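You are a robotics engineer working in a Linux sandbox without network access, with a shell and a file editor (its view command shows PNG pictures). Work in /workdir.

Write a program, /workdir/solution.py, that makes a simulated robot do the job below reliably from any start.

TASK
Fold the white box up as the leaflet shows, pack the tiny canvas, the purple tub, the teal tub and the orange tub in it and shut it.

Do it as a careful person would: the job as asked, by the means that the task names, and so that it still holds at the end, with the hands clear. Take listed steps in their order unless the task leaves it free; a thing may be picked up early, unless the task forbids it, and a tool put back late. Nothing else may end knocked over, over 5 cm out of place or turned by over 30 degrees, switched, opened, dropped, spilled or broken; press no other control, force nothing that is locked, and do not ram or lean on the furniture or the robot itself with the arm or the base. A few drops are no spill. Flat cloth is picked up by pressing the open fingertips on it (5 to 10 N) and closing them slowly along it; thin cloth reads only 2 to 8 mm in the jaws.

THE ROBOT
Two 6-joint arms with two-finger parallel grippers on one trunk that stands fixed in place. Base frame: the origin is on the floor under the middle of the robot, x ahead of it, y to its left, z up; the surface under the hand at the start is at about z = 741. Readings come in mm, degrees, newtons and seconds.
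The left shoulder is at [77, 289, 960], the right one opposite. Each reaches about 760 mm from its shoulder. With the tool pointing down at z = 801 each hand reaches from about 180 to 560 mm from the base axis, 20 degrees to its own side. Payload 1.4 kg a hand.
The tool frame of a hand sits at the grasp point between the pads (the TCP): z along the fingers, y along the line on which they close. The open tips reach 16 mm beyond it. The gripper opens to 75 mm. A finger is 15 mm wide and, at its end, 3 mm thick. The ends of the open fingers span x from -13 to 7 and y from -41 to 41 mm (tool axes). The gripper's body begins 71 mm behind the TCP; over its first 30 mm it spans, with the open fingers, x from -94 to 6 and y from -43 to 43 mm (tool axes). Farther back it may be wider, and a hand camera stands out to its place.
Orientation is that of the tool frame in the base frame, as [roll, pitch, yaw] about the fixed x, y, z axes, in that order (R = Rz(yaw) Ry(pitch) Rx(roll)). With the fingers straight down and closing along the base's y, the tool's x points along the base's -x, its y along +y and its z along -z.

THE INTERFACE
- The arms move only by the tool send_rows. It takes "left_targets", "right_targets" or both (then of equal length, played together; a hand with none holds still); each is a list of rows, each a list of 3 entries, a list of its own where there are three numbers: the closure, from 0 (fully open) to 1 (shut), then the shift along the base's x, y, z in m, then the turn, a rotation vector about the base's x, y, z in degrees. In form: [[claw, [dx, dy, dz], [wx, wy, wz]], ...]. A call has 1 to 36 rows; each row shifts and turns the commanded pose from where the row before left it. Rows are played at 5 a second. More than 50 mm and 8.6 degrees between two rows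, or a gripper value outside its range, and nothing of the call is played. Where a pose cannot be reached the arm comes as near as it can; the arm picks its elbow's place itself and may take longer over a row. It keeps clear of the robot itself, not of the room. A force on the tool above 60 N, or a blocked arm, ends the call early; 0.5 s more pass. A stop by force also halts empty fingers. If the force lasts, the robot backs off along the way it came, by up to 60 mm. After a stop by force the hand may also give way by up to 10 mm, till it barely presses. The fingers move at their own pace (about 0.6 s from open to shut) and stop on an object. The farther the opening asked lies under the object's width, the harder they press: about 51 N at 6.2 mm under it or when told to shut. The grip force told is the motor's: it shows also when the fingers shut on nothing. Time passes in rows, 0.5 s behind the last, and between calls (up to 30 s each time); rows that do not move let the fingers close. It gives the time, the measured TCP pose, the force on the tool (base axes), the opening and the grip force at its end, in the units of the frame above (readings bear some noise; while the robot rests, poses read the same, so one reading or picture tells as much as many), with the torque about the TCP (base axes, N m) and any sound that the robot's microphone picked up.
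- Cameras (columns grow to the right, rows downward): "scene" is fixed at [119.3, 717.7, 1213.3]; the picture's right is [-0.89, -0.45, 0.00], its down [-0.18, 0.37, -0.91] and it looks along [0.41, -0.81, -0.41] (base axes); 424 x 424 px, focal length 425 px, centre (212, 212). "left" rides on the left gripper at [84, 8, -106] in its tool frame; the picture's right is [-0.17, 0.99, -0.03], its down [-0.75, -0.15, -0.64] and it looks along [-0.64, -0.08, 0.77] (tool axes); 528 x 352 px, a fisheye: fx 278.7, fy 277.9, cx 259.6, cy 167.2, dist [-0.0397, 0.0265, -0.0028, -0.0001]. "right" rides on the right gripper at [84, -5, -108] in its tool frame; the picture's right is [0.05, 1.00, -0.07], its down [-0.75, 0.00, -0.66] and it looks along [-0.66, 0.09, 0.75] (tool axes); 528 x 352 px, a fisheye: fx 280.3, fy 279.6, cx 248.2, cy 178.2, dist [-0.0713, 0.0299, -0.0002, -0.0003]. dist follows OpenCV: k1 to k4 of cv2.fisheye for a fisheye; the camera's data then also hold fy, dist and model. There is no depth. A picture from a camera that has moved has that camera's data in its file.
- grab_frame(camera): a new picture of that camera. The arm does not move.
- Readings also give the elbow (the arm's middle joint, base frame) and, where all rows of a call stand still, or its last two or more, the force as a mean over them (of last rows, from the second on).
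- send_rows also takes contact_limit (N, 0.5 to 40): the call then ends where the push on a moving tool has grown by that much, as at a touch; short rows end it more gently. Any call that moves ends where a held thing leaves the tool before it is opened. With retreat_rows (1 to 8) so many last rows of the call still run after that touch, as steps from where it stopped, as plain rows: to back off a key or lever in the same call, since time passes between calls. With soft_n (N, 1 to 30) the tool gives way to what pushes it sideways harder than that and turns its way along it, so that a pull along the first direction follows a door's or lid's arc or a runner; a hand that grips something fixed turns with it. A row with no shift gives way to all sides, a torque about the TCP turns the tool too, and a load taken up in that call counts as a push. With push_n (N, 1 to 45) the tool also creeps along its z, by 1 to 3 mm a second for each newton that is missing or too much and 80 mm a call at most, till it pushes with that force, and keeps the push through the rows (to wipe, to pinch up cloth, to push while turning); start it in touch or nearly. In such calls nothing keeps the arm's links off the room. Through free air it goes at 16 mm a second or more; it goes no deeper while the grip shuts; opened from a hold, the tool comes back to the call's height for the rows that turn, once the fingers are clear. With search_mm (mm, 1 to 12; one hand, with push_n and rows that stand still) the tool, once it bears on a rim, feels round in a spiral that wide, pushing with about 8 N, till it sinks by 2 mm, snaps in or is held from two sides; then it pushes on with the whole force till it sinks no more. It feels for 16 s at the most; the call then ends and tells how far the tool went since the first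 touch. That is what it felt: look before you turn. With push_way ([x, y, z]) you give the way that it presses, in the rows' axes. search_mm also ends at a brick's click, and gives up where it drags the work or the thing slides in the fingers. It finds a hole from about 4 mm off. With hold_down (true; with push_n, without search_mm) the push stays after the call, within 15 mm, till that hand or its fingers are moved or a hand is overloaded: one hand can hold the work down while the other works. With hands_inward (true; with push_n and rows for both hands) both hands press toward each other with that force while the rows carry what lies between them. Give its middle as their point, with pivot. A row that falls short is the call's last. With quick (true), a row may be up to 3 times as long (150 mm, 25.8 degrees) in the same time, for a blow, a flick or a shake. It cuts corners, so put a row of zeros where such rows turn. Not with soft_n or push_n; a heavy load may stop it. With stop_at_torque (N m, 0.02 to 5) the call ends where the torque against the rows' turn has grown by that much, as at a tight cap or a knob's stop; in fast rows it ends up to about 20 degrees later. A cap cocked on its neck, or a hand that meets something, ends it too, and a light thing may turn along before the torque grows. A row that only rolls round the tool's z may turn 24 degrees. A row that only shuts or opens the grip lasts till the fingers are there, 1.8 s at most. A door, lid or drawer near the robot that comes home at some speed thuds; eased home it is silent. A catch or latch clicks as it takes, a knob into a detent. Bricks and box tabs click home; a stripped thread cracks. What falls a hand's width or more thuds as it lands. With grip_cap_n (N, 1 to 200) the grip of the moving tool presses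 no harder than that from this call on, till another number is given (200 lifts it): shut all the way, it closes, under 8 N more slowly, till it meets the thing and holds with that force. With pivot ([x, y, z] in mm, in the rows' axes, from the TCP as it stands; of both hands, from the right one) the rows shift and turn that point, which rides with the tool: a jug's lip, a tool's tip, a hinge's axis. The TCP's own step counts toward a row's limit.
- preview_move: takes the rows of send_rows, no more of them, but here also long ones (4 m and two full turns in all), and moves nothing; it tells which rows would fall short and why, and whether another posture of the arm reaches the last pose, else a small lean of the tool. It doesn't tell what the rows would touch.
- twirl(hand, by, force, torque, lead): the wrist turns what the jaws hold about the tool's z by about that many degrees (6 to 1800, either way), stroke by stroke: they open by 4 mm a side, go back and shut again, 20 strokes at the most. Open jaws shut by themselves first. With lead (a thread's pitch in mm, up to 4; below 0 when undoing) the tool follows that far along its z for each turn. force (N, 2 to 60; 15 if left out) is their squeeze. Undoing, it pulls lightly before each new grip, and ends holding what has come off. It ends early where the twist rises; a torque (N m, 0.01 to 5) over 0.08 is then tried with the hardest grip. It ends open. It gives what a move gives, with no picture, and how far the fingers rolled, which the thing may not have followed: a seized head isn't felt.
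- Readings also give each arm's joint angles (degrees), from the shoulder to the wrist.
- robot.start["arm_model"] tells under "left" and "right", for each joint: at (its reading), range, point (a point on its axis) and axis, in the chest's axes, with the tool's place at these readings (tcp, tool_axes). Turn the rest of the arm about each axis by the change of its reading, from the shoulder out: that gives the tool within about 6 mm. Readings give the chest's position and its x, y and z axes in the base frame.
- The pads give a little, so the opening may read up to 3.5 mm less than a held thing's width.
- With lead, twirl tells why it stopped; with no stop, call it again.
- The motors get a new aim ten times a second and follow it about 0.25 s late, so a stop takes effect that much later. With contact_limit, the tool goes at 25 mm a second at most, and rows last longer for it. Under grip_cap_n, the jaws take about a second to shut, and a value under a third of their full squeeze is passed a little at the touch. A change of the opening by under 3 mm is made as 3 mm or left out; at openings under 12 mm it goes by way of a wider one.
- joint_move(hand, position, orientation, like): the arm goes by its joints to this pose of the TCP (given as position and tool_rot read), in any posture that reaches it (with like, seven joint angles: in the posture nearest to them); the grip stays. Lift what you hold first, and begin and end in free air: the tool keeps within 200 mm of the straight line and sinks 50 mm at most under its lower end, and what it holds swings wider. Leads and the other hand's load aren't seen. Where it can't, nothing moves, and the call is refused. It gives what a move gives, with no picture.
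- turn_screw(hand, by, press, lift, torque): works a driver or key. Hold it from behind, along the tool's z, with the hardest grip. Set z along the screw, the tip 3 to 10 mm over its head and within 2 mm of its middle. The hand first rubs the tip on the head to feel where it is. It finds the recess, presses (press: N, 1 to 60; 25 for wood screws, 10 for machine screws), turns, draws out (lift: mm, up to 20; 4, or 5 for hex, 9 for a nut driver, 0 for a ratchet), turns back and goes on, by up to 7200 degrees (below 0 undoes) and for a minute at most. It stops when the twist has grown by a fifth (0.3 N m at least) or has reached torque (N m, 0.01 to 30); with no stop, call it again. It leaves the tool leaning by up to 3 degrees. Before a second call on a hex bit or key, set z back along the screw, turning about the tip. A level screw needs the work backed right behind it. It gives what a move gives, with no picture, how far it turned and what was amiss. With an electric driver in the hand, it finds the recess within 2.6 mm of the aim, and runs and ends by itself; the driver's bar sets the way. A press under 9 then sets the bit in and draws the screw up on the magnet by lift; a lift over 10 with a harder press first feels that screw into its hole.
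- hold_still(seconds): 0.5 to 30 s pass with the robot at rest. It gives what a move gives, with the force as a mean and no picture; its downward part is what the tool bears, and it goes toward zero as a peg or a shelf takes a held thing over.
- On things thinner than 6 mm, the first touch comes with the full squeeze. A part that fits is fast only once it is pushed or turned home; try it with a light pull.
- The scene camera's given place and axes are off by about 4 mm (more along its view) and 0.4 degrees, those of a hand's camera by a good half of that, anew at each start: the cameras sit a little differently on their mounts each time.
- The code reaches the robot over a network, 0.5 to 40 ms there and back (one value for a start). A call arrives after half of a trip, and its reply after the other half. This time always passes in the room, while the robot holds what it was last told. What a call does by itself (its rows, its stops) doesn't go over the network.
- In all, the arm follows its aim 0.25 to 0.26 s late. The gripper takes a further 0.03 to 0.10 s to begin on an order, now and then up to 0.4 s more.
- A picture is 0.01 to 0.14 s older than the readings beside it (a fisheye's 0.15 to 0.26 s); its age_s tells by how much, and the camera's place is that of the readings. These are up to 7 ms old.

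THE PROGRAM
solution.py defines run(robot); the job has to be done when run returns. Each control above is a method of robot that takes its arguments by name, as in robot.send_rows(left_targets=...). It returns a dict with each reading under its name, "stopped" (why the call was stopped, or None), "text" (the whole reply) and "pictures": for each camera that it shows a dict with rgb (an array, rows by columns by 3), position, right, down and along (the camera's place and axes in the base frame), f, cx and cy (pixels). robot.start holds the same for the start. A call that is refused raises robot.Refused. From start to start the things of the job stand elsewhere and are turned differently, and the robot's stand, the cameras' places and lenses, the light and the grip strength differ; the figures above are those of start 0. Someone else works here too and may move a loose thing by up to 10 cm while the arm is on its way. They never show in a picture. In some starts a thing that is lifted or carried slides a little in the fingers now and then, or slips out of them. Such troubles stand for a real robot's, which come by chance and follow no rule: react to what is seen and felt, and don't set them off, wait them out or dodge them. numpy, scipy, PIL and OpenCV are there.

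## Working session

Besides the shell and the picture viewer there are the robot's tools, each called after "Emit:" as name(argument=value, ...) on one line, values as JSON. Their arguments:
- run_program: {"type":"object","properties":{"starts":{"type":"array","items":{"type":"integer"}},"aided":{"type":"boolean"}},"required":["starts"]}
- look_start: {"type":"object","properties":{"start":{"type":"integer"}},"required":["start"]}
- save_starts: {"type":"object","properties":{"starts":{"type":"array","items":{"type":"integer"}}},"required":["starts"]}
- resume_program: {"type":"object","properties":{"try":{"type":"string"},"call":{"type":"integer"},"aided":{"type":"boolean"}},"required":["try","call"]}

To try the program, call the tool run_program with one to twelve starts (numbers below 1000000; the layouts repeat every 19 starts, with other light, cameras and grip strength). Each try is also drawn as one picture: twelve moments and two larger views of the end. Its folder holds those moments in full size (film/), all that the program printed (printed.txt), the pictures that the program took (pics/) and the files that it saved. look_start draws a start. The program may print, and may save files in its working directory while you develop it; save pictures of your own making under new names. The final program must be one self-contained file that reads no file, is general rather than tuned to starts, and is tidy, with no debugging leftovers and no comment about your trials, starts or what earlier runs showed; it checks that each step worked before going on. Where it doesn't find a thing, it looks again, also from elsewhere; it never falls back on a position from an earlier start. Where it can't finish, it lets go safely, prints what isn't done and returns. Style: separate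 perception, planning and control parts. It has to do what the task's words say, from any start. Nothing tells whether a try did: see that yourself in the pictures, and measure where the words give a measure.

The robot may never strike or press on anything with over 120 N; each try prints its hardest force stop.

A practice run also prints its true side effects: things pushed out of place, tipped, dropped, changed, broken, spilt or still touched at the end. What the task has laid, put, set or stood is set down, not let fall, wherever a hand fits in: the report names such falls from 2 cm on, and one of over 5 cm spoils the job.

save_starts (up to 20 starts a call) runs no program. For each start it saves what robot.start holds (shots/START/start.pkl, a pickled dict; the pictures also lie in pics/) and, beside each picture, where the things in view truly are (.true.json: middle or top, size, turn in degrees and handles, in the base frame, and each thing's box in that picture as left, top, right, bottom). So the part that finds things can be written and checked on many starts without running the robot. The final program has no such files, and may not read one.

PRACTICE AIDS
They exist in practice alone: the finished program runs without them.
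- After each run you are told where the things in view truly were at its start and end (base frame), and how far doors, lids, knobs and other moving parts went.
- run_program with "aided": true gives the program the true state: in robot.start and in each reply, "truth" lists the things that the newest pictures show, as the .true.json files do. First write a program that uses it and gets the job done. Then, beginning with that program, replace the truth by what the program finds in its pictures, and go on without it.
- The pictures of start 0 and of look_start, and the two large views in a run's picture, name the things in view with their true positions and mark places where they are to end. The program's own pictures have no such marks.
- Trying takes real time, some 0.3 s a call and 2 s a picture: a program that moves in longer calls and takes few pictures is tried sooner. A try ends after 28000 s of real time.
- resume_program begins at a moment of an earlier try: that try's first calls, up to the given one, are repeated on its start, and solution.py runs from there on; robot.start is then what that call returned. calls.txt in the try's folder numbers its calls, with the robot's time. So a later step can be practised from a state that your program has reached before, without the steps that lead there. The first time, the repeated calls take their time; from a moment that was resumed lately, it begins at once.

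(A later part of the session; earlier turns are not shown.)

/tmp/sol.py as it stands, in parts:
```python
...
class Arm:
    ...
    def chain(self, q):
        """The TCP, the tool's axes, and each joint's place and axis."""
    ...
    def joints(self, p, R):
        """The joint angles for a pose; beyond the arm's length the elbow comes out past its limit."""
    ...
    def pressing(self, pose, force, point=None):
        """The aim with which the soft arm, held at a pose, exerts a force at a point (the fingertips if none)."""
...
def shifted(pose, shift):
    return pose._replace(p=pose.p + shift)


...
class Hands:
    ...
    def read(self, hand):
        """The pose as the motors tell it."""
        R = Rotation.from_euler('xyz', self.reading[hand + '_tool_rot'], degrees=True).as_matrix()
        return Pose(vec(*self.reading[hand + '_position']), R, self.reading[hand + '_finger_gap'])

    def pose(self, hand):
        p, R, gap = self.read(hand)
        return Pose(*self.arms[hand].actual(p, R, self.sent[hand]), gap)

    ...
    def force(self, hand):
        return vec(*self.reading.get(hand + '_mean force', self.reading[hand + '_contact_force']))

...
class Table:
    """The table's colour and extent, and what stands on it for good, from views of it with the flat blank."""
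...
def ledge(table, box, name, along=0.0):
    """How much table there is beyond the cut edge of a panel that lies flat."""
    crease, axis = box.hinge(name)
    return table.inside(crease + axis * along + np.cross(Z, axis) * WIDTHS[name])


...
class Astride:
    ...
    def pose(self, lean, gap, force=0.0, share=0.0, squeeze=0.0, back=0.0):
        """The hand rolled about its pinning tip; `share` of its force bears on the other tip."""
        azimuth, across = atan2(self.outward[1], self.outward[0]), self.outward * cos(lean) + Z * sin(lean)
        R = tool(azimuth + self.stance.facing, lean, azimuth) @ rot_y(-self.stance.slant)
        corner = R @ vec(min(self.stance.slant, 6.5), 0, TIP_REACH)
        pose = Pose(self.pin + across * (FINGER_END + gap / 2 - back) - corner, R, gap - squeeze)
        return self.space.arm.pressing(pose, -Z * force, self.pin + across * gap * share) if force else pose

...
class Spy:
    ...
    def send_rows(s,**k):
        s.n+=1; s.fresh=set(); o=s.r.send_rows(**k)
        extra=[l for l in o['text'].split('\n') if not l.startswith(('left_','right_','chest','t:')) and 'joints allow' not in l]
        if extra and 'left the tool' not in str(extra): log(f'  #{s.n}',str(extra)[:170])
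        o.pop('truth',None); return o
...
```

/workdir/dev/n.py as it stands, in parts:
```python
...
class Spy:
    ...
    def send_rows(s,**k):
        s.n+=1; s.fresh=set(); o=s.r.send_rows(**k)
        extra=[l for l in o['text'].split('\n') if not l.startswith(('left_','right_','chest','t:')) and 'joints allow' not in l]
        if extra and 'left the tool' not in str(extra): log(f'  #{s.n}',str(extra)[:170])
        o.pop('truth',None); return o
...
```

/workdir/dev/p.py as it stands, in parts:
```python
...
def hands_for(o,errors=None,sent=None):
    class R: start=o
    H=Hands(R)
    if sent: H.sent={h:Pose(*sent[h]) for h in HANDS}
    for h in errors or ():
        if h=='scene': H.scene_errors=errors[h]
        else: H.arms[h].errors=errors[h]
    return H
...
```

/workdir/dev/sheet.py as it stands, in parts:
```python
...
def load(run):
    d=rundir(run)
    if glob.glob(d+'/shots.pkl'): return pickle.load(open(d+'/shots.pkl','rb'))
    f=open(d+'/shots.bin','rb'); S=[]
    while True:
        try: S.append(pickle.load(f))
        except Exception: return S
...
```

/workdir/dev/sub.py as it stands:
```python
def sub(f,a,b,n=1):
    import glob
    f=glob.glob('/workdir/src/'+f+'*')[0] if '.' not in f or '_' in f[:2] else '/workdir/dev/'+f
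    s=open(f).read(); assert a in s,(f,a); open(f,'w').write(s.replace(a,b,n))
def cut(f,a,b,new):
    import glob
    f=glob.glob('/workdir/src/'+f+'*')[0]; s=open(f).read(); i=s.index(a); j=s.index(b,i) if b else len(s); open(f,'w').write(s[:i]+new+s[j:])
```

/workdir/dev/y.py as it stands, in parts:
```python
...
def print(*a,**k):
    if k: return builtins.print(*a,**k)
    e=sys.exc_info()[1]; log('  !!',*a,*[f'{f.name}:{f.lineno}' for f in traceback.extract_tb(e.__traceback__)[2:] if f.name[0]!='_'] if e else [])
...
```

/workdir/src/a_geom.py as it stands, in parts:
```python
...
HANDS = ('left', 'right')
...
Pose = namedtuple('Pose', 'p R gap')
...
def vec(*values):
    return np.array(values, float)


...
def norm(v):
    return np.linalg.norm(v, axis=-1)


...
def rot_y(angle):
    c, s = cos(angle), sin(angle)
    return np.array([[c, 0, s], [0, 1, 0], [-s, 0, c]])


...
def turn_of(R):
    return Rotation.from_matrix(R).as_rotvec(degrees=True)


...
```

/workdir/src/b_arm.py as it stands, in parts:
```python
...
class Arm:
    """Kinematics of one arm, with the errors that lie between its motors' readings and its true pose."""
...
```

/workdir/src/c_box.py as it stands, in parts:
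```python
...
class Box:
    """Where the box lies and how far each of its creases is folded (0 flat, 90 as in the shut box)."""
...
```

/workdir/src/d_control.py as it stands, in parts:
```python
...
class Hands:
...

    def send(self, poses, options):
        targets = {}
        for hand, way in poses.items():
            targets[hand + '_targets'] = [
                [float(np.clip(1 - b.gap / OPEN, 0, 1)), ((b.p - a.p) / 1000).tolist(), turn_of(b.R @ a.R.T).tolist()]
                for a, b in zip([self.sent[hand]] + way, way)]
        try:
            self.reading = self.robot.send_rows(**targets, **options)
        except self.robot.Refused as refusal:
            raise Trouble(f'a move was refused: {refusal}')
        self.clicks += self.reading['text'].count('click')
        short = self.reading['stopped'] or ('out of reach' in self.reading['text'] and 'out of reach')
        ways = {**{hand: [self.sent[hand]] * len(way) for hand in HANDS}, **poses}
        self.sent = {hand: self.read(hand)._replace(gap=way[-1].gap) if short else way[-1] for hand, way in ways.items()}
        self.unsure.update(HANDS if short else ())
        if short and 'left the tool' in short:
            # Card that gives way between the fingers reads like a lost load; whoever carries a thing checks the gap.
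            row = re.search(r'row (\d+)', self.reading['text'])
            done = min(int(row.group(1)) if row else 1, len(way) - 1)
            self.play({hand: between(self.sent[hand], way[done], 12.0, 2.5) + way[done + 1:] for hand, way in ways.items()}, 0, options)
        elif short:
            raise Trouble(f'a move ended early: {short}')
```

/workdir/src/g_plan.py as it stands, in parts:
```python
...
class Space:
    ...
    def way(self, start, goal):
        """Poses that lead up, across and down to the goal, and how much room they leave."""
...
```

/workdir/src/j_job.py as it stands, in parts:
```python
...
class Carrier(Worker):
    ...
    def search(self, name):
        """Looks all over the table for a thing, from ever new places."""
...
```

```bash
cd /workdir/dev && python3 - <<'E'
from sub import *
sub('n.py',"'chest','t:'))","'chest','t:','stops so far','heard: click'))")
E
sed -i -E "/^ +#[0-9]+ \['(stops so far[^']*|heard: click[^']*)'(, 'heard: click[^']*')?\]$/d" ../runs/068_*/log.txt; ./L 68 21 | grep -E "^fold_first|^fold_lid|^pack|^shut" | sed -E 's/ e-?[0-3],-?[0-3]( |$)/\1/g' | cut -c1-1500; cat tr; ./tr 68 21 100 112 | cut -c1-150; ./tr 68 19 452 461 | cut -c1-150
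```

```text
fold_first_side #96 t166 | * ns l 0 0 44 | s33 400,261/8 | #109 ['stops so far: 1, the hardest at 85 N', 'stopped in row 2 (left hand): the force on the tool passed its limit at 85 N (the readings are from after the stop); the command | !! fold first side: a move ended early: stopped in row 2 (left hand): the force on the tool passed its limit at 85 N (the readings are from after the stop); the commanded pose is now the measured one crease:1742 move:449 move_both:453 play:459 send:525 | SEARCHBOX | s36 413,257/5 | * ns l 0 0 44 | s39 413,257/5 | s42 416,256/5 ns=35 
fold_lid_flaps #388 t665 | s117 364,60/-2 | * flap r 0 0 56 | s120 364,60/-2 | catch14 | s123 364,61/-2 flap=1 | !! fold lid flaps: the edge of the flap could not be caught crease:1734 catch:1717 | SEARCHBOX | s126 366,58/-3 | s129 366,58/-3 | * flap r 0 0 56 | s132 366,58/-3 | s135 366,59/-3 flap=9 | !! fold lid flaps: the edge of the flap could not be caught crease:1734 catch:1717 | SEARCHBOX | s138 364,71/-3 | s141 364,71/-3 | * flap r 0 0 56 | s144 364,71/-3 | s147 366,92/-3 flap=34 | s150 366,92/-3 flap=58 | s153 366,92/-3 | draw l fs 375,65 lean 0,0,0 room113 | s156 375,69/-1 fs=90 | s159 376,69/-1 | * nw r -16 0 44 | s162 375,69/-1 | s165 376,69/-1 nw=17 | s168 376,69/-0 nw=40 | s171 376,69/-0 nw=90 | * fw r 16 0 56 | s174 376,69/-0 | s177 376,69/-0 fw=19 | s180 375,69/-1 fw=84 | s183 375,69/-1 fw=84 | s186 375,69/-1 fw=84 | s189 375,68/-1 fw=84 | s192 375,68/-1 fw=84 | s195 375,68/-1 fw=84 | s198 375,68/-1 fw=84 | !! fold lid flaps: the far wing does not stay folded crease:1745 | SEARCHBOX | s201 375,68/-1 | s204 375,68/-1 | * flap r 0 0 56 | s207 375,68/-1 | * nw r -16 0 44 | * fw r 16 0 56
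pack #729 t1209 | s216 374,65/0 | tiny r24 591,-74>400,36 c2 off 189,-109,3 e17,6 | tiny r36 606,-67>400,36 c4 off -2,-1,6 | purp l24 603,155>406,97 c2 off -1,2,6 e4,-8 | teal l24 603,214>342,97 c2 off 0,4,6 e6,-9 | oran r24 624,-185>330,37 c2 off 7,2,5 e7,6 | SEARCH orange tub
shut #827 t1359 | s234 373,66/-0 | s237 373,66/-0 | s240 374,71/-1 back=90 lid=59 | s243 374,81/-0 back=88 lid=94 
#!/bin/bash
# tr RUN START FROM TO
awk -v a=$3 -v b=$4 '{n=substr($1,2)+0; if(n>=a&&n<=b){$2="";$NF="";print}}' ../runs/$(printf %03d $1)_start$2/trace.txt | sed -E 's/:[0-9]+ / /; s/\.[0-9]([, ])/\1/g; s/ +/ /g' | uniq
#102 approach l -150,-2,5 -78,-2,7 g68.1/68 f0 F0,0,-1 
#103 settle l -153,0,5 -82,0,6 g68.1/68 f0 F1,-1,0 
#104 settle l -151,-0,5 -80,-0,7 g68.1/68 f0 F0,0,0 
#105 land l -154,5,-1 -83,5,-0 g67.7/68 f0 F-5,0,30 
#106 catch l -143,6,-2 -84,6,-0 g55.9/44 f20 F-2,-2,30 
#108 crease l -111,-4,40 -81,-0,4 g42.9/46 f0 F-21,3,43 
#108 crease r -82,-243,183 -159,-232,183 g75.1/75 f0 F0,-1,0 
#108 crease l -111,-4,40 -81,-0,4 g42.9/46 f0 F-21,3,43 
#109 crease l -119,-13,52 -76,-1,2 g64.4/66 f0 F-8,1,18 
#110 let_go l -121,-13,52 -79,-2,2 g63.6/66 f0 F-7,-1,16 
#111 let_go l -125,-19,57 -78,-2,1 g72.2/75 f0 F-20,0,28 
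#112 let_go l -123,-7,102 -65,-2,51 g74.7/75 f0 F3,0,-1 
#454 approach r 135,-223,10 57,-224,9 g74.6/75 f0 F1,0,0 
#455 settle r 133,-223,8 56,-223,8 g74.6/75 f0 F0,0,0 
#456 land r 131,-226,0 53,-226,0 g74.6/75 f0 F-2,0,24 
#458 crease l -32,31,182 45,28,182 g74.9/75 f0 F1,1,0 
#458 crease r 62,-228,5 56,-229,-2 g6.5/6 f25 F-22,0,44 
#459 crease r 63,-229,4 56,-229,-2 g7.0/6 f27 F-23,2,46 
#460 crease r 75,-226,20 58,-227,1 g22.4/75 f0 F0,1,7 
#461 let_go l -32,31,182 45,28,182 g74.9/75 f0 F1,0,0 
```

View /workdir/runs/068_start29/film.png

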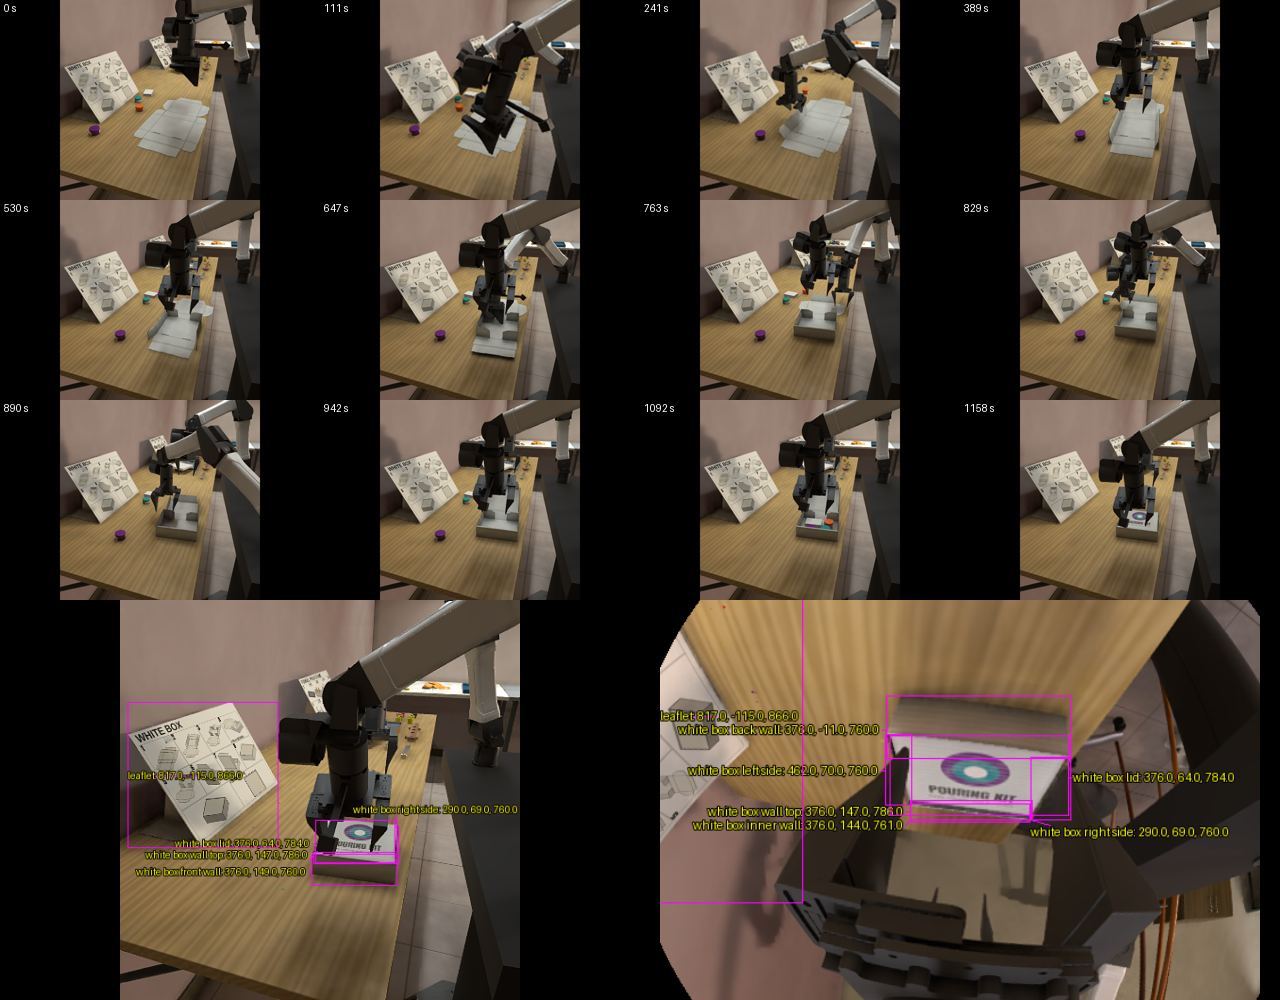

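```bash
cd /workdir/dev && sed -n '76,135p' ../src/b_arm.py; python3 - <<'E'
import glob,re,numpy as np
A=[];B=[]
for f in glob.glob('../runs/06[3-8]_*/trace.txt'):
    L=[l for l in open(f) if ' crease:' in l]
    for i,l in enumerate(L):
        m=re.search(r'g([\d.]+)/(\d+) f(\d+) F(-?\d+),(-?\d+),(-?\d+)',l); F=np.linalg.norm([float(x) for x in m.groups()[3:]])
        if F>10:
            both=any(k.split()[0]==l.split()[0] and k!=l for k in L[max(i-2,0):i+3])
            (B if both else A).append((round(F),f.split('/')[2][1:],l.split()[0]))
print(len(A),np.percentile([a[0] for a in A],[5,25,50,75,95,100])); B=sorted(set(B)); print(len(B),np.percentile([a[0] for a in B],[5,25,50,75,95,100]),B[-8:],sorted(A)[-5:])
E
sed -n '106,110p' ../runs/068_start21/calls.txt | cut -c1-330;  sed -n '457,460p' ../runs/068_start19/calls.txt | cut -c1-330
```

```text
        return atan2(p[1] - self.base[1], p[0] - self.base[0])

    def loaded_joints(self, p, R, aim=None):
        """The joint angles for a pose, and the torques (N m) on two wrist joints: of weight, and of a missed aim."""
        q = self.joints(p, R)
        _, _, at, axes = self.chain(q)
        masses = [(0.45, (at[3] + at[4]) / 2), (0.4, at[4] + R[:, 2] * 10), (0.7, at[4] + R[:, 2] * 80)]
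        levers = [sum(kg * (middle - at[j]) for kg, middle in masses[j - 3:]) for j in (3, 4)]
        torques = 9.81e-3 * vec(*(lever[0] * axis[1] - lever[1] * axis[0] for lever, axis in zip(levers, axes[3:5])))
        if aim is not None:
            torques += ((q - self.joints(aim.p, aim.R)) * self.STIFFNESS)[3:5]
        return q, torques

    def bent(self, q, torques, errors):
        """Where the tool truly is at these joint readings, for a set of errors."""
        q = q + errors[:6]
        q[3:5] += errors[11:13] * torques
        p, R, at, _ = self.chain(q)
        p = p + errors[13:16] @ unit(np.diff(at[1:5], axis=0))
        tilt = rot_x(errors[9]) @ rot_y(errors[10])
        return self.base + errors[6:9] + tilt @ (p - self.base), tilt @ R

    def actual(self, p, R, aim=None):
        """The true pose for a pose that the motors read."""
        return self.bent(*self.loaded_joints(p, R, aim), self.errors)

    def pressing(self, pose, force, point=None):
        """The aim with which the soft arm, held at a pose, exerts a force at a point (the fingertips if none)."""
        q = self.joints(*self.nominal(pose.p, pose.R))
        p, R, at, axes = self.chain(q)
        lever = pose.R[:, 2] * TIP_REACH if point is None else point - pose.p
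        torques = (axes * np.cross(p + lever - at, force)).sum(1) / 1000
        bent_p, bent_R, _, _ = self.chain(q + torques * (1 / self.STIFFNESS + np.r_[0, 0, 0, self.errors[11:13], 0]))
        return Pose(pose.p + bent_p - p, bent_R @ R.T @ pose.R, pose.gap)

    def nominal(self, p, R, rounds=3):
        """The pose to ask of the motors for a true pose."""
        asked_p, asked_R = p, R
        for _ in range(rounds):
            if self.margin(asked_p, asked_R) < -6:
                break
            true_p, true_R = self.actual(asked_p, asked_R)
            asked_p, asked_R = asked_p + p - true_p, R @ true_R.T @ asked_R
        return asked_p, asked_R

    def capsules(self, pose):
        """The arm's bulk at a pose: first both fingers (six capsules), then the gripper and the links."""
        p, R, gap = pose
        _, _, at, axes = self.chain(self.joints(p, R))
        ahead, fore = self.side * axes[4], unit(at[3] - at[2])
        frames = [(R, p + R[:, 1] * gap / 2), (R * [1, -1, 1], p - R[:, 1] * gap / 2), (R, p),
                  (np.c_[ahead, np.cross(ahead, R[:, 2]), -R[:, 2]], at[4]),
                  (np.c_[ahead, axes[3], unit(at[3] - at[4])], at[4]),
                  (np.c_[fore, axes[3], np.cross(fore, axes[3])], at[3])]
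        parts = [np.array(part, float) for part in [self.FINGER, self.FINGER] + self.LINKS]
        return np.vstack([np.c_[c[:, :3] @ M.T + o, c[:, 3:6] @ M.T + o, c[:, 6]] for c, (M, o) in zip(parts, frames)])

    def own_bulk(self, pose):
        """The arm's capsules as the robot reckons them when it keeps clear of itself."""
        return self.capsules(Pose(*self.nominal(pose.p, pose.R, 1), pose.gap))
406 [17. 20. 23. 25. 29. 51.]
35 [21.  23.  25.  29.5 45.2 49. ] [(31, '66_start15', '#461'), (34, '65_start7', '#210'), (35, '68_start22', '#193'), (35, '68_start22', '#474'), (41, '68_start22', '#210'), (44, '64_start0', '#132'), (48, '68_start21', '#108'), (49, '68_start19', '#458')] [(32, '66_start7', '#406'), (32, '68_start22', '#449'), (33, '68_start22', '#475'), (34, '66_start7', '#445'), (51, '68_start19', '#459')]
106 182.0 s send_rows
107 186.2 s send_rows
108 188.4 s send_rows
109 189.2 s send_rows
110 190.4 s send_rows
457 785.0 s send_rows
458 788.7 s send_rows
459 791.4 s send_rows
460 792.2 s send_rows
```

```bash
cd /workdir/dev && cat > ../solution.py <<'E'
def run(robot):
    def show(o): print([l[:230] for l in o['text'].split('\n') if not l.startswith(('right_','chest','left_joint','left_elbow'))])
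    show(robot.start); show(robot.send_rows(left_targets=[[0.4,[0,0,0],[0,0,0]]]*3))
E
grep -B3 " crease:[0-9]* r " ../runs/068_start2[48]/trace.txt | grep -v "#[3-9][0-9][0-9] " | grep " r " | head -3 | cut -c1-150; ./tr 68 22 190 194 | cut -c1-120
```

```text
../runs/068_start24/trace.txt:#119 k43 crease:1741 r 60.4,-241.8,182.4 -14.9,-221.2,182.2 g75.0/75 f0 F2,0,1 q19,34,0,71,64,66,-68
../runs/068_start24/trace.txt:#129 k46 crease:1741 r 62.3,-241.5,182.9 -13.1,-221.3,182.6 g75.0/75 f0 F-2,0,-1 q19,34,0,70,64,66,-68
../runs/068_start24/trace.txt:#201 k73 crease:1741 r 30.0,-243.0,182.0 -47.9,-239.5,182.1 g75.0/75 f0 F0,1,0 q14,16,0,97,58,65,-74
#190 approach l -129,-8,10 -51,-8,9 g74.7/75 f0 F0,0,0 
#191 land l -131,-3,0 -53,-3,0 g74.5/75 f0 F0,0,27 
#193 crease l -76,-4,13 -61,-4,1 g16.4/18 f0 F0,1,35 
#193 crease r 27,-242,181 -50,-238,181 g74.9/75 f0 F0,0,-2 
#193 crease l -76,-4,13 -61,-4,1 g16.4/18 f0 F0,1,35 
#194 crease l -122,-7,6 -44,-9,5 g74.9/75 f0 F0,0,0 
```

Emit:
resume_program(try="068_start21", call=107)

```text
start 21: the program ran to its end; ended at 187 s after 1 calls; force stops 0; side effects: kit box is still touched; picture: runs/069_start21/film.png
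truly, at the start (base frame, mm): white box middle [409.0, 265.0, 750.0], turned -171.0 degrees; tiny canvas middle [602.0, -67.0, 758.0], turned -103.0 degrees; white box inside top [409.0, 264.0, 751.0], turned -171.0 degrees; purple tub middle [611.0, 159.0, 765.0], turned -58.0 degrees; teal tub middle [610.0, 218.0, 765.0], turned -6.0 degrees; orange tub middle [647.0, 41.0, 765.0], turned 143.0 degrees; white box right side middle [298.0, 248.0, 750.0], turned to -0.0 degrees (shut 90.0, open 0.0); white box right front ear middle [282.0, 353.0, 750.0], turned to -0.0 degrees (shut 90.0, open 0.0); white box front wall middle [393.0, 369.0, 750.0], turned to -0.0 degrees (shut 90.0, open 0.0); white box right back ear middle [314.0, 144.0, 750.0], turned to 0.0 degrees (shut 90.0, open 0.0); white box wall top middle [389.0, 397.0, 750.0], turned to -0.0 degrees (shut 90.0, open 0.0); white box back wall middle [424.0, 160.0, 750.0], turned to -0.0 degrees (shut 90.0, open 0.0); white box inner wall middle [384.0, 425.0, 750.0], turned to -0.0 degrees (shut 90.0, open 0.0); white box left side middle [519.0, 282.0, 750.0], turned to -0.0 degrees (shut 90.0, open 0.0); white box left front ear middle [503.0, 387.0, 750.0], turned to -0.0 degrees (shut 90.0, open 0.0); white box right lid wing middle [338.0, 40.0, 750.0], turned to 0.0 degrees (shut 90.0, open 0.0)
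truly, at the end (base frame, mm): white box middle [412.0, 266.0, 750.0], turned -171.0 degrees; tiny canvas middle [602.0, -67.0, 758.0], turned -103.0 degrees; white box inside top [412.0, 265.0, 751.0], turned -171.0 degrees; purple tub middle [611.0, 159.0, 765.0], turned -58.0 degrees; teal tub middle [610.0, 218.0, 765.0], turned -6.0 degrees; orange tub middle [633.0, -175.0, 765.0], turned 130.0 degrees; white box right side middle [303.0, 249.0, 760.0], turned to 20.4 degrees (shut 90.0, open 0.0); white box right back ear middle [320.0, 145.0, 759.0], turned to 0.0 degrees (shut 90.0, open 0.0); white box right front ear middle [287.0, 354.0, 759.0], turned to 0.0 degrees (shut 90.0, open 0.0); white box back wall middle [429.0, 162.0, 750.0], turned to 0.0 degrees (shut 90.0, open 0.0); white box front wall middle [395.0, 371.0, 751.0], turned to 0.2 degrees (shut 90.0, open 0.0); white box wall top middle [391.0, 399.0, 751.0], turned to 0.0 degrees (shut 90.0, open 0.0); white box inner wall middle [387.0, 426.0, 751.0], turned to 0.0 degrees (shut 90.0, open 0.0); white box right lid wing middle [344.0, 41.0, 751.0], turned to 0.0 degrees (shut 90.0, open 0.0); white box left side middle [523.0, 284.0, 751.0], turned to 0.0 degrees (shut 90.0, open 0.0); white box lid middle [445.0, 61.0, 751.0], turned to -0.0 degrees (shut 90.0, open 0.0)
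truly, parts that move: white box right side turns from 90 (shut) to 0 (open) degrees: -0 at the start, -0 to 20.4 on the way, 20.4 at the end; white box right front ear turns from 90 (shut) to 0 (open) degrees: -0 at the start, -0 to -0 on the way, 0 at the end; white box front wall turns from 90 (shut) to 0 (open) degrees: -0 at the start, -0 to 0.2 on the way, 0.2 at the end; white box right back ear turns from 90 (shut) to 0 (open) degrees: 0 at the start, 0 to 0 on the way, 0 at the end; white box wall top turns from 90 (shut) to 0 (open) degrees: -0 at the start, -0 to -0 on the way, 0 at the end; white box back wall turns from 90 (shut) to 0 (open) degrees: -0 at the start, -0 to -0 on the way, 0 at the end; white box inner wall turns from 90 (shut) to 0 (open) degrees: -0 at the start, -0 to -0 on the way, 0 at the end; white box left side turns from 90 (shut) to 0 (open) degrees: -0 at the start, -0 to -0 on the way, 0 at the end
['t: 186.2', 'left_position: [322.1, 244.5, 771.4]', 'left_tool_rot: [-134.0, -2.3, 97.9]', 'left_contact_force: [3.4, -1.4, 10.5]', 'left_torque: [0.01, -0.54, 0.16]', 'left_finger_gap: 46.6', 'left_grip_force: 0.1', "left joints allow a turn about the tool's z of: [40.0, -200.0]", 'stopped in row 18 (left hand): the held thing left the tool; the commanded pose is now the measured one']
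['t: 187.3', 'left_position: [322.2, 244.5, 771.2]', 'left_tool_rot: [-134.0, -1.9, 97.6]', 'left_contact_force: [2.6, -2.0, 10.8]', 'left_mean force: [2.66, -0.7, 9.98]', 'left_torque: [0.01, -0.6, 0.06]', 'left_finger_gap: 46.2', 'left_grip_force: 0.1', "left joints allow a turn about the tool's z of: [40.0, -200.0]"]
```

```bash
cd /workdir/dev && python3 - <<'E'
from sub import *
sub('b_arm','''    def nominal(self''','''    def motor_aim(self, read, force, torque):
        """What the motors aim at, told from the pose and the load on the tool that they read."""
        q = self.joints(read.p, read.R)
        p, R, at, axes = self.chain(q)
        aim_p, aim_R, _, _ = self.chain(q - (axes * (np.cross(p - at, force) / 1000 + torque)).sum(1) / self.STIFFNESS)
        return Pose(read.p + aim_p - p, aim_R @ R.T @ read.R, read.gap)

    def nominal(self''')
E
cat sheet.py | head -30; ./py <<'E'
S=load(68,29); out=[]
for s in S[:110]:
    H=hands_for(s['o'],s['extra'],s['sent'])
    for h in HANDS:
        r=H.read(h); F=H.force(h); a=H.arms[h].motor_aim(r,F,vec(*s['o'][h+'_torque'])); t=H.sent[h]
        out.append(np.r_[norm(F),t.p-r.p,t.p-a.p,norm(turn_of(t.R@r.R.T)),norm(turn_of(t.R@a.R.T))])
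o=np.unique(np.array(out),axis=0)
for m in (o[:,0]<5,o[:,0]>=5): print(m.sum(),o[m].mean(0),o[m].std(0))
print(Arm.STIFFNESS)
E
```

```text
import sys,pickle,cv2,numpy as np,glob
def load(run):
    d=rundir(run)
    if glob.glob(d+'/shots.pkl'): return pickle.load(open(d+'/shots.pkl','rb'))
    f=open(d+'/shots.bin','rb'); S=[]
    while True:
        try: S.append(pickle.load(f))
        except Exception: return S
def rundir(run):
    run=str(run); r,_,st=run.partition(':')
    if r=='last': r=max(int(s.split('/')[-1].split('_')[0]) for s in glob.glob('/workdir/runs/*'))
    return sorted(glob.glob(f'/workdir/runs/{int(r):03d}_start{st or "*"}'))[0]
def tile(ims,cols):
    H=max(i.shape[0] for i in ims);W=max(i.shape[1] for i in ims)
    rows=(len(ims)+cols-1)//cols; out=np.zeros((rows*H,cols*W,3),np.uint8)
    for k,i in enumerate(ims): out[k//cols*H:k//cols*H+i.shape[0],k%cols*W:k%cols*W+i.shape[1]]=i
    return out
if __name__=='__main__':
    S=load(sys.argv[1]); sel=eval(sys.argv[2]) if len(sys.argv)>2 and sys.argv[2]!='all' else range(len(S)); sc=float(sys.argv[3]) if len(sys.argv)>3 else 1
    ims=[]
    for k in [k for k in sel if k<len(S)]:
        s=S[k]; im=s['pic']['rgb'][:,:,::-1]
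        if s['cam']!='scene': im=im[::-1,::-1]
        else: im=im[72:]
        im=(255*(im/255.)**0.8).astype(np.uint8)
        im=cv2.resize(im,None,fx=sc,fy=sc,interpolation=cv2.INTER_CUBIC if sc>1 else cv2.INTER_AREA)
        cv2.putText(im,f"{k} #{s['n']} {s['cam']} {s['tag']}",(4,14),0,0.5,(0,255,255),1); ims.append(im)
    cv2.imwrite('/workdir/v/s.png',tile(ims,min(len(ims),max(1,int(1600/(528*sc))))))Traceback (most recent call last):
  File "/workdir/dev/_tmp12193.py", line 2, in <module>
    S=load(68,29); out=[]
TypeError: load() takes 1 positional argument but 2 were given
```

```bash
cd /workdir/dev && grep -c "def motor_aim" ../src/b_arm.py; ./py <<'E'
out=[]
for run in ('68:29','68:22','68:24'):
  for s in load(run)[:125]:
    H=hands_for(s['o'],s['extra'],s['sent'])
    for h in HANDS:
        r=H.read(h); F=H.force(h); a=H.arms[h].motor_aim(r,F,vec(*s['o'][h+'_torque'])); t=H.sent[h]
        out.append(np.r_[norm(F),t.p-r.p,t.p-a.p,norm(turn_of(t.R@r.R.T)),norm(turn_of(t.R@a.R.T))])
o=np.unique(np.array(out),axis=0)
for m in (o[:,0]<5,o[:,0]>=5): print(m.sum(),o[m].mean(0),o[m].std(0))
print(Arm.STIFFNESS*100)
E
```

```text
1
368 [1.2 0.1 0.1 0.1 0.5 0.  0.2 0.4 1.4] [0.6 1.3 1.  1.2 5.8 3.1 1.8 0.2 0.9]
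28 [ 18.4   2.4 -11.6 -14.7   4.2   1.8   3.5   6.1   1. ] [ 2.5  3.9 11.9  3.3  2.3  2.6  1.   1.7  0.5]
[400. 500. 350.  22.  21.  17.]
```

```bash
cd /workdir/dev && cat > ../solution.py <<'E'
def run(robot):
    def show(o): print([o['left_'+k] for k in ('position','tool_rot','contact_force','torque')])
    show(robot.start); show(robot.send_rows(left_targets=[[0.2,[0,0,0.02],[0,0,0]]]*3+[[0.2,[0,0,0],[0,0,0]]]*3))
E
./py <<'E'
s=load('68:21')[32]; o=dict(s['o']); o.update({'left_position':[322.2, 244.5, 771.2],'left_tool_rot':[-134.0, -1.9, 97.6]}); H=hands_for(o,s['extra']); r=H.read('left'); A=H.arms['left']
a=A.motor_aim(r,vec(2.66,-.7,10),vec(0.01,-.57,.1)); print(a.p-r.p,turn_of(a.R@r.R.T)); p=H.pose('left'); a=A.pressing(p,-Z*20,p.p+p.R@vec(0,-23*np.sign(p.R[2,1]),16)); print(a.p-p.p,turn_of(a.R@p.R.T))
E
```

```text
[  6.3  -1.8 -15.3] [-1.8 -2.5 -1. ]
[ 58.8 -14.1 -56.1] [ -6.6 -17.4  -2.8]
```

Emit:
resume_program(try="068_start21", call=107)

```text
start 21: the program ran to its end; ended at 187 s after 1 calls; force stops 0; side effects: none; picture: runs/070_start21/film.png
truly, at the start (base frame, mm): white box middle [409.0, 265.0, 750.0], turned -171.0 degrees; tiny canvas middle [602.0, -67.0, 758.0], turned -103.0 degrees; white box inside top [409.0, 264.0, 751.0], turned -171.0 degrees; purple tub middle [611.0, 159.0, 765.0], turned -58.0 degrees; teal tub middle [610.0, 218.0, 765.0], turned -6.0 degrees; orange tub middle [647.0, 41.0, 765.0], turned 143.0 degrees; white box right side middle [298.0, 248.0, 750.0], turned to -0.0 degrees (shut 90.0, open 0.0); white box right front ear middle [282.0, 353.0, 750.0], turned to -0.0 degrees (shut 90.0, open 0.0); white box front wall middle [393.0, 369.0, 750.0], turned to -0.0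 degrees (shut 90.0, open 0.0); white box right back ear middle [314.0, 144.0, 750.0], turned to 0.0 degrees (shut 90.0, open 0.0); white box wall top middle [389.0, 397.0, 750.0], turned to -0.0 degrees (shut 90.0, open 0.0); white box back wall middle [424.0, 160.0, 750.0], turned to -0.0 degrees (shut 90.0, open 0.0); white box inner wall middle [384.0, 425.0, 750.0], turned to -0.0 degrees (shut 90.0, open 0.0); white box left side middle [519.0, 282.0, 750.0], turned to -0.0 degrees (shut 90.0, open 0.0); white box left front ear middle [503.0, 387.0, 750.0], turned to -0.0 degrees (shut 90.0, open 0.0); white box right lid wing middle [338.0, 40.0, 750.0], turned to 0.0 degrees (shut 90.0, open 0.0)
truly, at the end (base frame, mm): white box middle [432.0, 259.0, 751.0], turned -173.0 degrees; tiny canvas middle [602.0, -67.0, 758.0], turned -103.0 degrees; white box inside top [432.0, 258.0, 752.0], turned -173.0 degrees; purple tub middle [611.0, 159.0, 765.0], turned -58.0 degrees; teal tub middle [610.0, 218.0, 765.0], turned -6.0 degrees; orange tub middle [633.0, -175.0, 765.0], turned 130.0 degrees; white box right side middle [322.0, 246.0, 760.0], turned to 20.3 degrees (shut 90.0, open 0.0); white box right back ear middle [335.0, 142.0, 760.0], turned to -0.1 degrees (shut 90.0, open 0.0); white box right front ear middle [310.0, 352.0, 760.0], turned to 1.0 degrees (shut 90.0, open 0.0); white box back wall middle [444.0, 154.0, 751.0], turned to -0.2 degrees (shut 90.0, open 0.0); white box front wall middle [419.0, 364.0, 751.0], turned to 0.7 degrees (shut 90.0, open 0.0); white box wall top middle [416.0, 392.0, 751.0], turned to 1.2 degrees (shut 90.0, open 0.0); white box right lid wing middle [355.0, 37.0, 751.0], turned to -0.0 degrees (shut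 90.0, open 0.0); white box inner wall middle [412.0, 420.0, 753.0], turned to 1.3 degrees (shut 90.0, open 0.0); white box left side middle [543.0, 273.0, 751.0], turned to 0.0 degrees (shut 90.0, open 0.0); white box lid middle [457.0, 53.0, 751.0], turned to 0.2 degrees (shut 90.0, open 0.0)
truly, parts that move: white box right side turns from 90 (shut) to 0 (open) degrees: -0 at the start, -0 to 20.4 on the way, 20.3 at the end; white box right front ear turns from 90 (shut) to 0 (open) degrees: -0 at the start, -0 to 1 on the way, 1 at the end; white box front wall turns from 90 (shut) to 0 (open) degrees: -0 at the start, -0 to 0.7 on the way, 0.7 at the end; white box right back ear turns from 90 (shut) to 0 (open) degrees: 0 at the start, -0.1 to 0 on the way, -0.1 at the end; white box wall top turns from 90 (shut) to 0 (open) degrees: -0 at the start, -0 to 1.2 on the way, 1.2 at the end; white box back wall turns from 90 (shut) to 0 (open) degrees: -0 at the start, -0.2 to -0 on the way, -0.2 at the end; white box inner wall turns from 90 (shut) to 0 (open) degrees: -0 at the start, -0 to 1.3 on the way, 1.3 at the end; white box left side turns from 90 (shut) to 0 (open) degrees: -0 at the start, -0 to -0 on the way, 0 at the end
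[[322.1, 244.5, 771.4], [-134.0, -2.3, 97.9], [3.4, -1.4, 10.5], [0.01, -0.54, 0.16]]
[[334.2, 241.6, 797.5], [-138.1, 1.1, 96.0], [1.0, -0.2, -1.6], [0.0, -0.27, -0.01]]
```

```bash
cd /workdir/dev && cat > ../solution.py <<'E'
def run(robot):
    def show(o): print([o['left_'+k] for k in ('position','tool_rot','contact_force','torque')],o['text'].split('\n')[-1][:100])
    z=[[0.2,[0,0,0],[0,0,0]]]*3
    show(robot.send_rows(left_targets=[[0.2,[0,0,0.01],[0,0,0]]]*1+z))
    show(robot.send_rows(left_targets=[[0.2,[0,0,0.01],[0,-8,0]]]*5+z))
E
./py <<'E'
R=Rotation.from_euler('xyz',[-134.0, -2.3, 97.9],degrees=True).as_matrix(); print(Rotation.from_matrix(rot_y(-40)@R).as_euler('xyz',degrees=True))
E
grep -E "^#10[5689] " ../runs/068_start21/trace.txt | grep " l " | awk '{print $1,$NF}'; grep -E "^#4(5[689]|60) " ../runs/068_start19/trace.txt | grep " r " | awk '{print $1,$NF}'; grep -n "LIMITS =" ../src/b_arm.py
```

```text
[-173.6    3.3   97.5]
#105 q26,17,0,142,17,93,-58
#106 q25,18,0,141,17,93,-59
#108 q12,61,0,81,82,77,-75
#108 q12,61,0,81,82,77,-75
#109 q13,60,0,81,83,76,-68
#456 q24,53,0,79,46,91,-68
#458 q36,41,0,139,-43,117,-66
#458 q36,41,0,139,-43,117,-66
#459 q36,40,0,138,-38,115,-66
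#460 q36,39,0,138,-42,119,-67
13:    LIMITS = np.array([[-148, 173], [-88, 118], [17, 175], [-88, 88], [2, 178], [-118, 118]], float)
```

Emit:
resume_program(try="068_start21", call=107)

```text
start 21: the program ran to its end; ended at 190 s after 2 calls; force stops 0; side effects: none; picture: runs/071_start21/film.png
truly, at the start (base frame, mm): white box middle [409.0, 265.0, 750.0], turned -171.0 degrees; tiny canvas middle [602.0, -67.0, 758.0], turned -103.0 degrees; white box inside top [409.0, 264.0, 751.0], turned -171.0 degrees; purple tub middle [611.0, 159.0, 765.0], turned -58.0 degrees; teal tub middle [610.0, 218.0, 765.0], turned -6.0 degrees; orange tub middle [647.0, 41.0, 765.0], turned 143.0 degrees; white box right side middle [298.0, 248.0, 750.0], turned to -0.0 degrees (shut 90.0, open 0.0); white box right front ear middle [282.0, 353.0, 750.0], turned to -0.0 degrees (shut 90.0, open 0.0); white box front wall middle [393.0, 369.0, 750.0], turned to -0.0 degrees (shut 90.0, open 0.0); white box right back ear middle [314.0, 144.0, 750.0], turned to 0.0 degrees (shut 90.0, open 0.0); white box wall top middle [389.0, 397.0, 750.0], turned to -0.0 degrees (shut 90.0, open 0.0); white box back wall middle [424.0, 160.0, 750.0], turned to -0.0 degrees (shut 90.0, open 0.0); white box inner wall middle [384.0, 425.0, 750.0], turned to -0.0 degrees (shut 90.0, open 0.0); white box left side middle [519.0, 282.0, 750.0], turned to -0.0 degrees (shut 90.0, open 0.0); white box left front ear middle [503.0, 387.0, 750.0], turned to -0.0 degrees (shut 90.0, open 0.0); white box right lid wing middle [338.0, 40.0, 750.0], turned to 0.0 degrees (shut 90.0, open 0.0)
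truly, at the end (base frame, mm): white box middle [417.0, 265.0, 751.0], turned -173.0 degrees; tiny canvas middle [602.0, -67.0, 758.0], turned -103.0 degrees; white box inside top [418.0, 264.0, 752.0], turned -173.0 degrees; purple tub middle [611.0, 159.0, 765.0], turned -58.0 degrees; teal tub middle [610.0, 218.0, 765.0], turned -6.0 degrees; orange tub middle [633.0, -175.0, 765.0], turned 130.0 degrees; white box right side middle [308.0, 252.0, 760.0], turned to 20.4 degrees (shut 90.0, open 0.0); white box right back ear middle [321.0, 147.0, 759.0], turned to -0.0 degrees (shut 90.0, open 0.0); white box right front ear middle [295.0, 357.0, 760.0], turned to 0.9 degrees (shut 90.0, open 0.0); white box back wall middle [430.0, 160.0, 751.0], turned to -0.1 degrees (shut 90.0, open 0.0); white box front wall middle [404.0, 370.0, 751.0], turned to 0.8 degrees (shut 90.0, open 0.0); white box wall top middle [401.0, 398.0, 751.0], turned to 0.4 degrees (shut 90.0, open 0.0); white box right lid wing middle [341.0, 43.0, 751.0], turned to 0.0 degrees (shut 90.0, open 0.0); white box inner wall middle [397.0, 426.0, 752.0], turned to 0.3 degrees (shut 90.0, open 0.0); white box left side middle [529.0, 279.0, 751.0], turned to 0.0 degrees (shut 90.0, open 0.0); white box lid middle [443.0, 59.0, 751.0], turned to 0.1 degrees (shut 90.0, open 0.0)
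truly, parts that move: white box right side turns from 90 (shut) to 0 (open) degrees: -0 at the start, -0 to 20.4 on the way, 20.4 at the end; white box right front ear turns from 90 (shut) to 0 (open) degrees: -0 at the start, -0 to 0.9 on the way, 0.9 at the end; white box front wall turns from 90 (shut) to 0 (open) degrees: -0 at the start, -0 to 0.8 on the way, 0.8 at the end; white box right back ear turns from 90 (shut) to 0 (open) degrees: 0 at the start, 0 to 0 on the way, -0 at the end; white box wall top turns from 90 (shut) to 0 (open) degrees: -0 at the start, -0 to 0.4 on the way, 0.4 at the end; white box back wall turns from 90 (shut) to 0 (open) degrees: -0 at the start, -0.1 to -0 on the way, -0.1 at the end; white box inner wall turns from 90 (shut) to 0 (open) degrees: -0 at the start, -0 to 0.3 on the way, 0.3 at the end; white box left side turns from 90 (shut) to 0 (open) degrees: -0 at the start, -0 to -0 on the way, 0 at the end
[[321.2, 243.1, 777.2], [-134.3, -1.4, 97.3], [0.0, -0.1, 3.7], [0.02, -0.34, 0.1]] chest axes: [[1.0, 0.0, 0.0001], [0.0, 1.0, 0.0], [-0.0001, 0.0, 1.0]]
[[323.9, 244.4, 825.8], [-174.0, 3.9, 94.3], [0.7, -0.8, -1.0], [0.04, 0.04, 0.01]] chest axes: [[1.0, 0.0, 0.0], [0.0, 1.0, 0.0], [0.0, 0.0, 1.0]]
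```

```bash
cd /workdir/dev && python3 - <<'E'
from sub import *
cut('b_arm','    def motor_aim','    def nominal','')
sub('d_control','''        self.sent = {hand: self.read(hand)._replace(gap=way[-1].gap) if short else way[-1] for hand, way in ways.items()}
''','''        self.sent = {hand: self.aim_after_stop(hand)._replace(gap=way[-1].gap) if short else way[-1] for hand, way in ways.items()}
''')
sub('d_control','''    def send(self''','''    def aim_after_stop(self, hand):
        """A stop sets the motors' aim to where the arm is, but for a little of its downward push."""
        return shifted(self.read(hand), -Z * np.clip(self.force(hand)[2] / 2, 0, 10))

    def send(self''')
E
./tr 68 21 392 450 | grep -E "land|catch|crease" | cut -c1-90; echo; ./tr 68 32 462 530 | grep -E "land|catch|crease" | cut -c1-90;  ./py <<'E'
import zlib,base64
for r in ('21','32'):
    D=pickle.loads(zlib.decompress(base64.b64decode(open(f'/workdir/runs/068_start{r}/state_fold_lid_flaps.txt').read().split()[1]))); T=Table.__new__(Table); T.__dict__=D['table']
    print(r,D['work'][0],[(x,round(ledge(T,Box((x,65,740),1),'near wing',-16))) for x in (359,375,381)])
E
python3 sheet.py 68:32 "[140,141,142]"
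```

```text
#401 land r 0,-340,-1 0,-276,0 g60.7/61 f0 F3,2,18 
#402 catch r -0,-331,-0 -0,-286,0 g42.2/37 f16 F1,-2,18 
#406 land r -0,-339,-0 -0,-275,0 g61.0/61 f0 F2,-2,18 
#407 catch r -0,-329,0 -0,-283,0 g43.3/37 f13 F1,-2,17 
#411 land r -1,-337,1 -1,-273,0 g61.0/61 f0 F2,-2,17 
#412 catch r -1,-327,1 -1,-277,0 g47.4/37 f15 F1,-2,18 
#413 crease r 1,-303,35 1,-278,1 g38.9/38 f0 F-1,-5,16 
#414 crease r -0,-339,17 -0,-280,14 g57.0/57 f0 F-1,0,-1 
#420 land r 0,-341,0 -0,-277,0 g61.0/61 f0 F0,-3,17 
#421 catch r 0,-328,-0 0,-283,0 g41.8/37 f28 F1,-1,15 
#425 land r -1,-340,1 -1,-275,0 g61.4/61 f0 F0,-2,16 
#426 catch r -1,-323,0 -1,-282,0 g37.4/37 f0 F1,-1,15 
#430 land r 0,-340,3 0,-276,0 g61.0/61 f0 F0,-2,17 
#431 catch r 0,-318,1 0,-278,0 g37.4/37 f0 F1,0,15 
#435 land r 0,-338,1 0,-274,0 g61.0/61 f0 F1,-1,14 
#436 catch r 0,-320,0 0,-279,0 g38.1/37 f6 F1,0,14 
#440 land r 0,-340,2 0,-276,-0 g61.0/61 f0 F1,-2,20 
#441 catch r 0,-318,0 0,-277,0 g38.1/37 f3 F2,0,17 
#445 land r -0,-339,1 -1,-274,0 g61.4/61 f0 F2,-2,18 
#446 catch r -0,-320,0 -0,-279,0 g38.1/37 f7 F0,0,17 

#481 land r -77,-219,3 -142,-219,2 g61.6/61 f0 F2,-1,12 
#482 catch r -86,-220,3 -132,-220,3 g42.9/37 f16 F-2,-1,18 
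#486 land r -76,-220,3 -140,-220,3 g61.3/61 f0 F-1,0,17 
#487 catch r -84,-220,3 -129,-220,4 g42.1/37 f14 F-2,0,18 
#491 land r -76,-218,3 -139,-218,5 g60.5/61 f0 F-3,0,22 
#492 catch r -79,-219,3 -119,-219,3 g37.0/37 f0 F-1,0,15 
#496 land r -76,-221,3 -140,-222,4 g60.5/61 f0 F-2,0,16 
#497 catch r -81,-221,3 -122,-222,3 g37.8/37 f1 F0,0,12 
#500 land r -73,-219,3 -138,-219,5 g61.6/61 f0 F0,0,14 
#501 catch r -79,-220,3 -120,-220,4 g37.5/37 f0 F0,1,10 
#504 land r -75,-220,3 -139,-220,6 g61.0/61 f0 F-3,0,17 
#505 catch r -79,-221,3 -120,-221,4 g37.5/37 f0 F-1,0,12 
21 [375.   65.  750.1] [(359, -30), (375, -14), (381, -8)]
32 [380.   65.  739.7] [(359, 112), (375, 128), (381, 134)]
```

View /workdir/v/s.png

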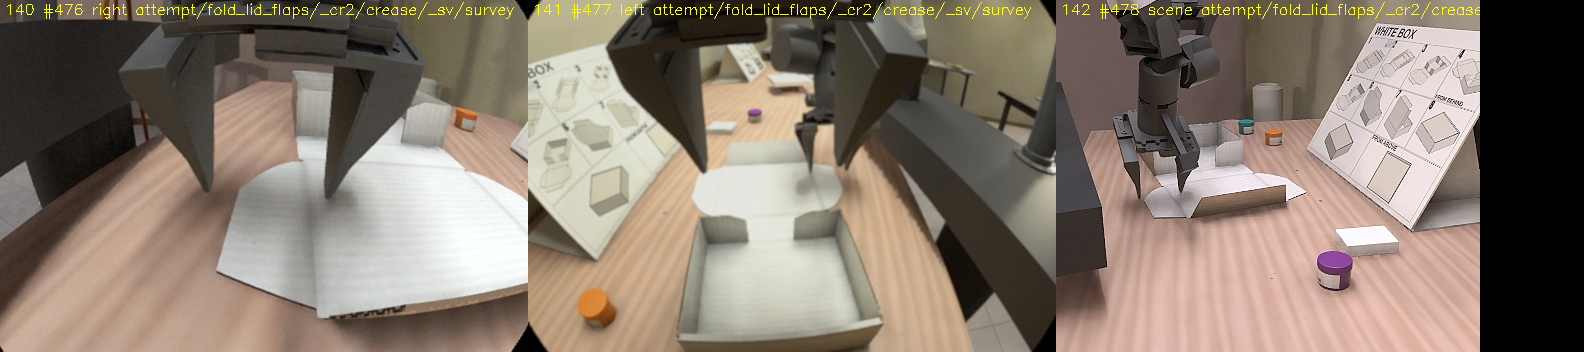

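```bash
cd /workdir/dev && cat > cs.py <<'E'
import glob,re,sys,numpy as np
np.set_printoptions(precision=1,suppress=True,linewidth=200)
R=[]
for f in sorted(glob.glob(f'../runs/{sys.argv[1]}_*/trace.txt')):
    L=[l.split() for l in open(f)]; k=0
    for a,b in zip(L,L[1:]):
        if b[2].startswith(('crease','travel')): k=0
        if a[2].startswith('land') and b[2].startswith('catch') and len(b)>8:
            T=[np.array([[float(x) for x in t.split(',')] for t in l[4:6]]) for l in (a,b)]; c=T[0].mean(0)
            name,ax,sg,cr,w=('flap',1,-1,283.8,45.2) if c[1]<-280 else ('top',1,1,131.7,54.3) if c[1]>100 else ('nf'[int(c[0]>0)]+'w',0,np.sign(c[0]),82.7,45.3) if c[1]<-150 else ('nf'[int(c[0]>0)]+'s',0,np.sign(c[0]),86,52)
            (p0,o0),(p1,o1)=(np.sort(t[:,ax]*sg) for t in T); g,aim=map(float,b[6][1:].split('/'))
            R.append((name,k,o0-1.5-cr-w,cr-p0-1.5,o0-o1,p1-p0,o1-1.5-cr-w,g-aim-8,int(b[7][1:]),f.split('/')[2])); k+=1
for n in ('ns','fs','top','flap','nw','fw'):
    for first in (1,0):
        A=np.array([r[2:9] for r in R if r[0]==n and (r[1]==0)==first])
        if not len(A): continue
        ok=A[:,5]>-1.5; pin=~ok&(A[:,6]>9); rode=~ok&~pin&(A[:,4]<-2); stuck=~ok&~pin&~rode
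        print(n,'first' if first else 'later',len(A),'ok',ok.sum(),'pin',pin.sum(),'rode',rode.sum(),'stuck',stuck.sum(),*(['clear',np.percentile(A[ok|pin,2],[0,10,50,90]),'pinslide',np.percentile(A[:,3],[10,50,90]),'edge',np.percentile(A[ok|pin,4],[0,50,100]),'gap',np.percentile(A[ok,5],[10,50,90])] if first and ok.any() else []))
E
python3 cs.py '06[4-8]'
```

```text
ns first 20 ok 18 pin 2 rode 0 stuck 0 clear [ 2.3  5.4  8.2 10.9] pinslide [0.1 2.6 5.4] edge [-1.   3.7  7.9] gap [ 1.3  6.1 10.3]
ns later 2 ok 2 pin 0 rode 0 stuck 0
fs first 14 ok 12 pin 2 rode 0 stuck 0 clear [ 8.9  9.1 11.  12.6] pinslide [1.1 2.9 6.2] edge [-6.2 -2.3  1.2] gap [-0.8  2.1  4.3]
fs later 2 ok 2 pin 0 rode 0 stuck 0
top first 12 ok 11 pin 1 rode 0 stuck 0 clear [ 6.4  8.5  9.6 11.9] pinslide [1.4 3.3 5.5] edge [-0.1  1.8  5.3] gap [0.  2.5 6.9]
top later 1 ok 1 pin 0 rode 0 stuck 0
flap first 13 ok 9 pin 4 rode 0 stuck 0 clear [ 7.2  8.5 10.2 12.8] pinslide [2.  4.  6.4] edge [-2.2  0.2  2.2] gap [-0.2  3.6  5.1]
flap later 14 ok 3 pin 6 rode 5 stuck 0
nw first 13 ok 9 pin 4 rode 0 stuck 0 clear [ 7.7  8.1  9.7 11.9] pinslide [1.9 6.8 9.4] edge [0.8 3.6 5.7] gap [0.8 2.1 3.6]
nw later 20 ok 0 pin 2 rode 17 stuck 1
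fw first 10 ok 9 pin 1 rode 0 stuck 0 clear [ 8.5  9.8 11.  12.6] pinslide [0.6 1.  3.6] edge [-5.4 -2.3 -0.5] gap [0.2 4.4 5. ]
fw later 5 ok 0 pin 3 rode 2 stuck 0
```

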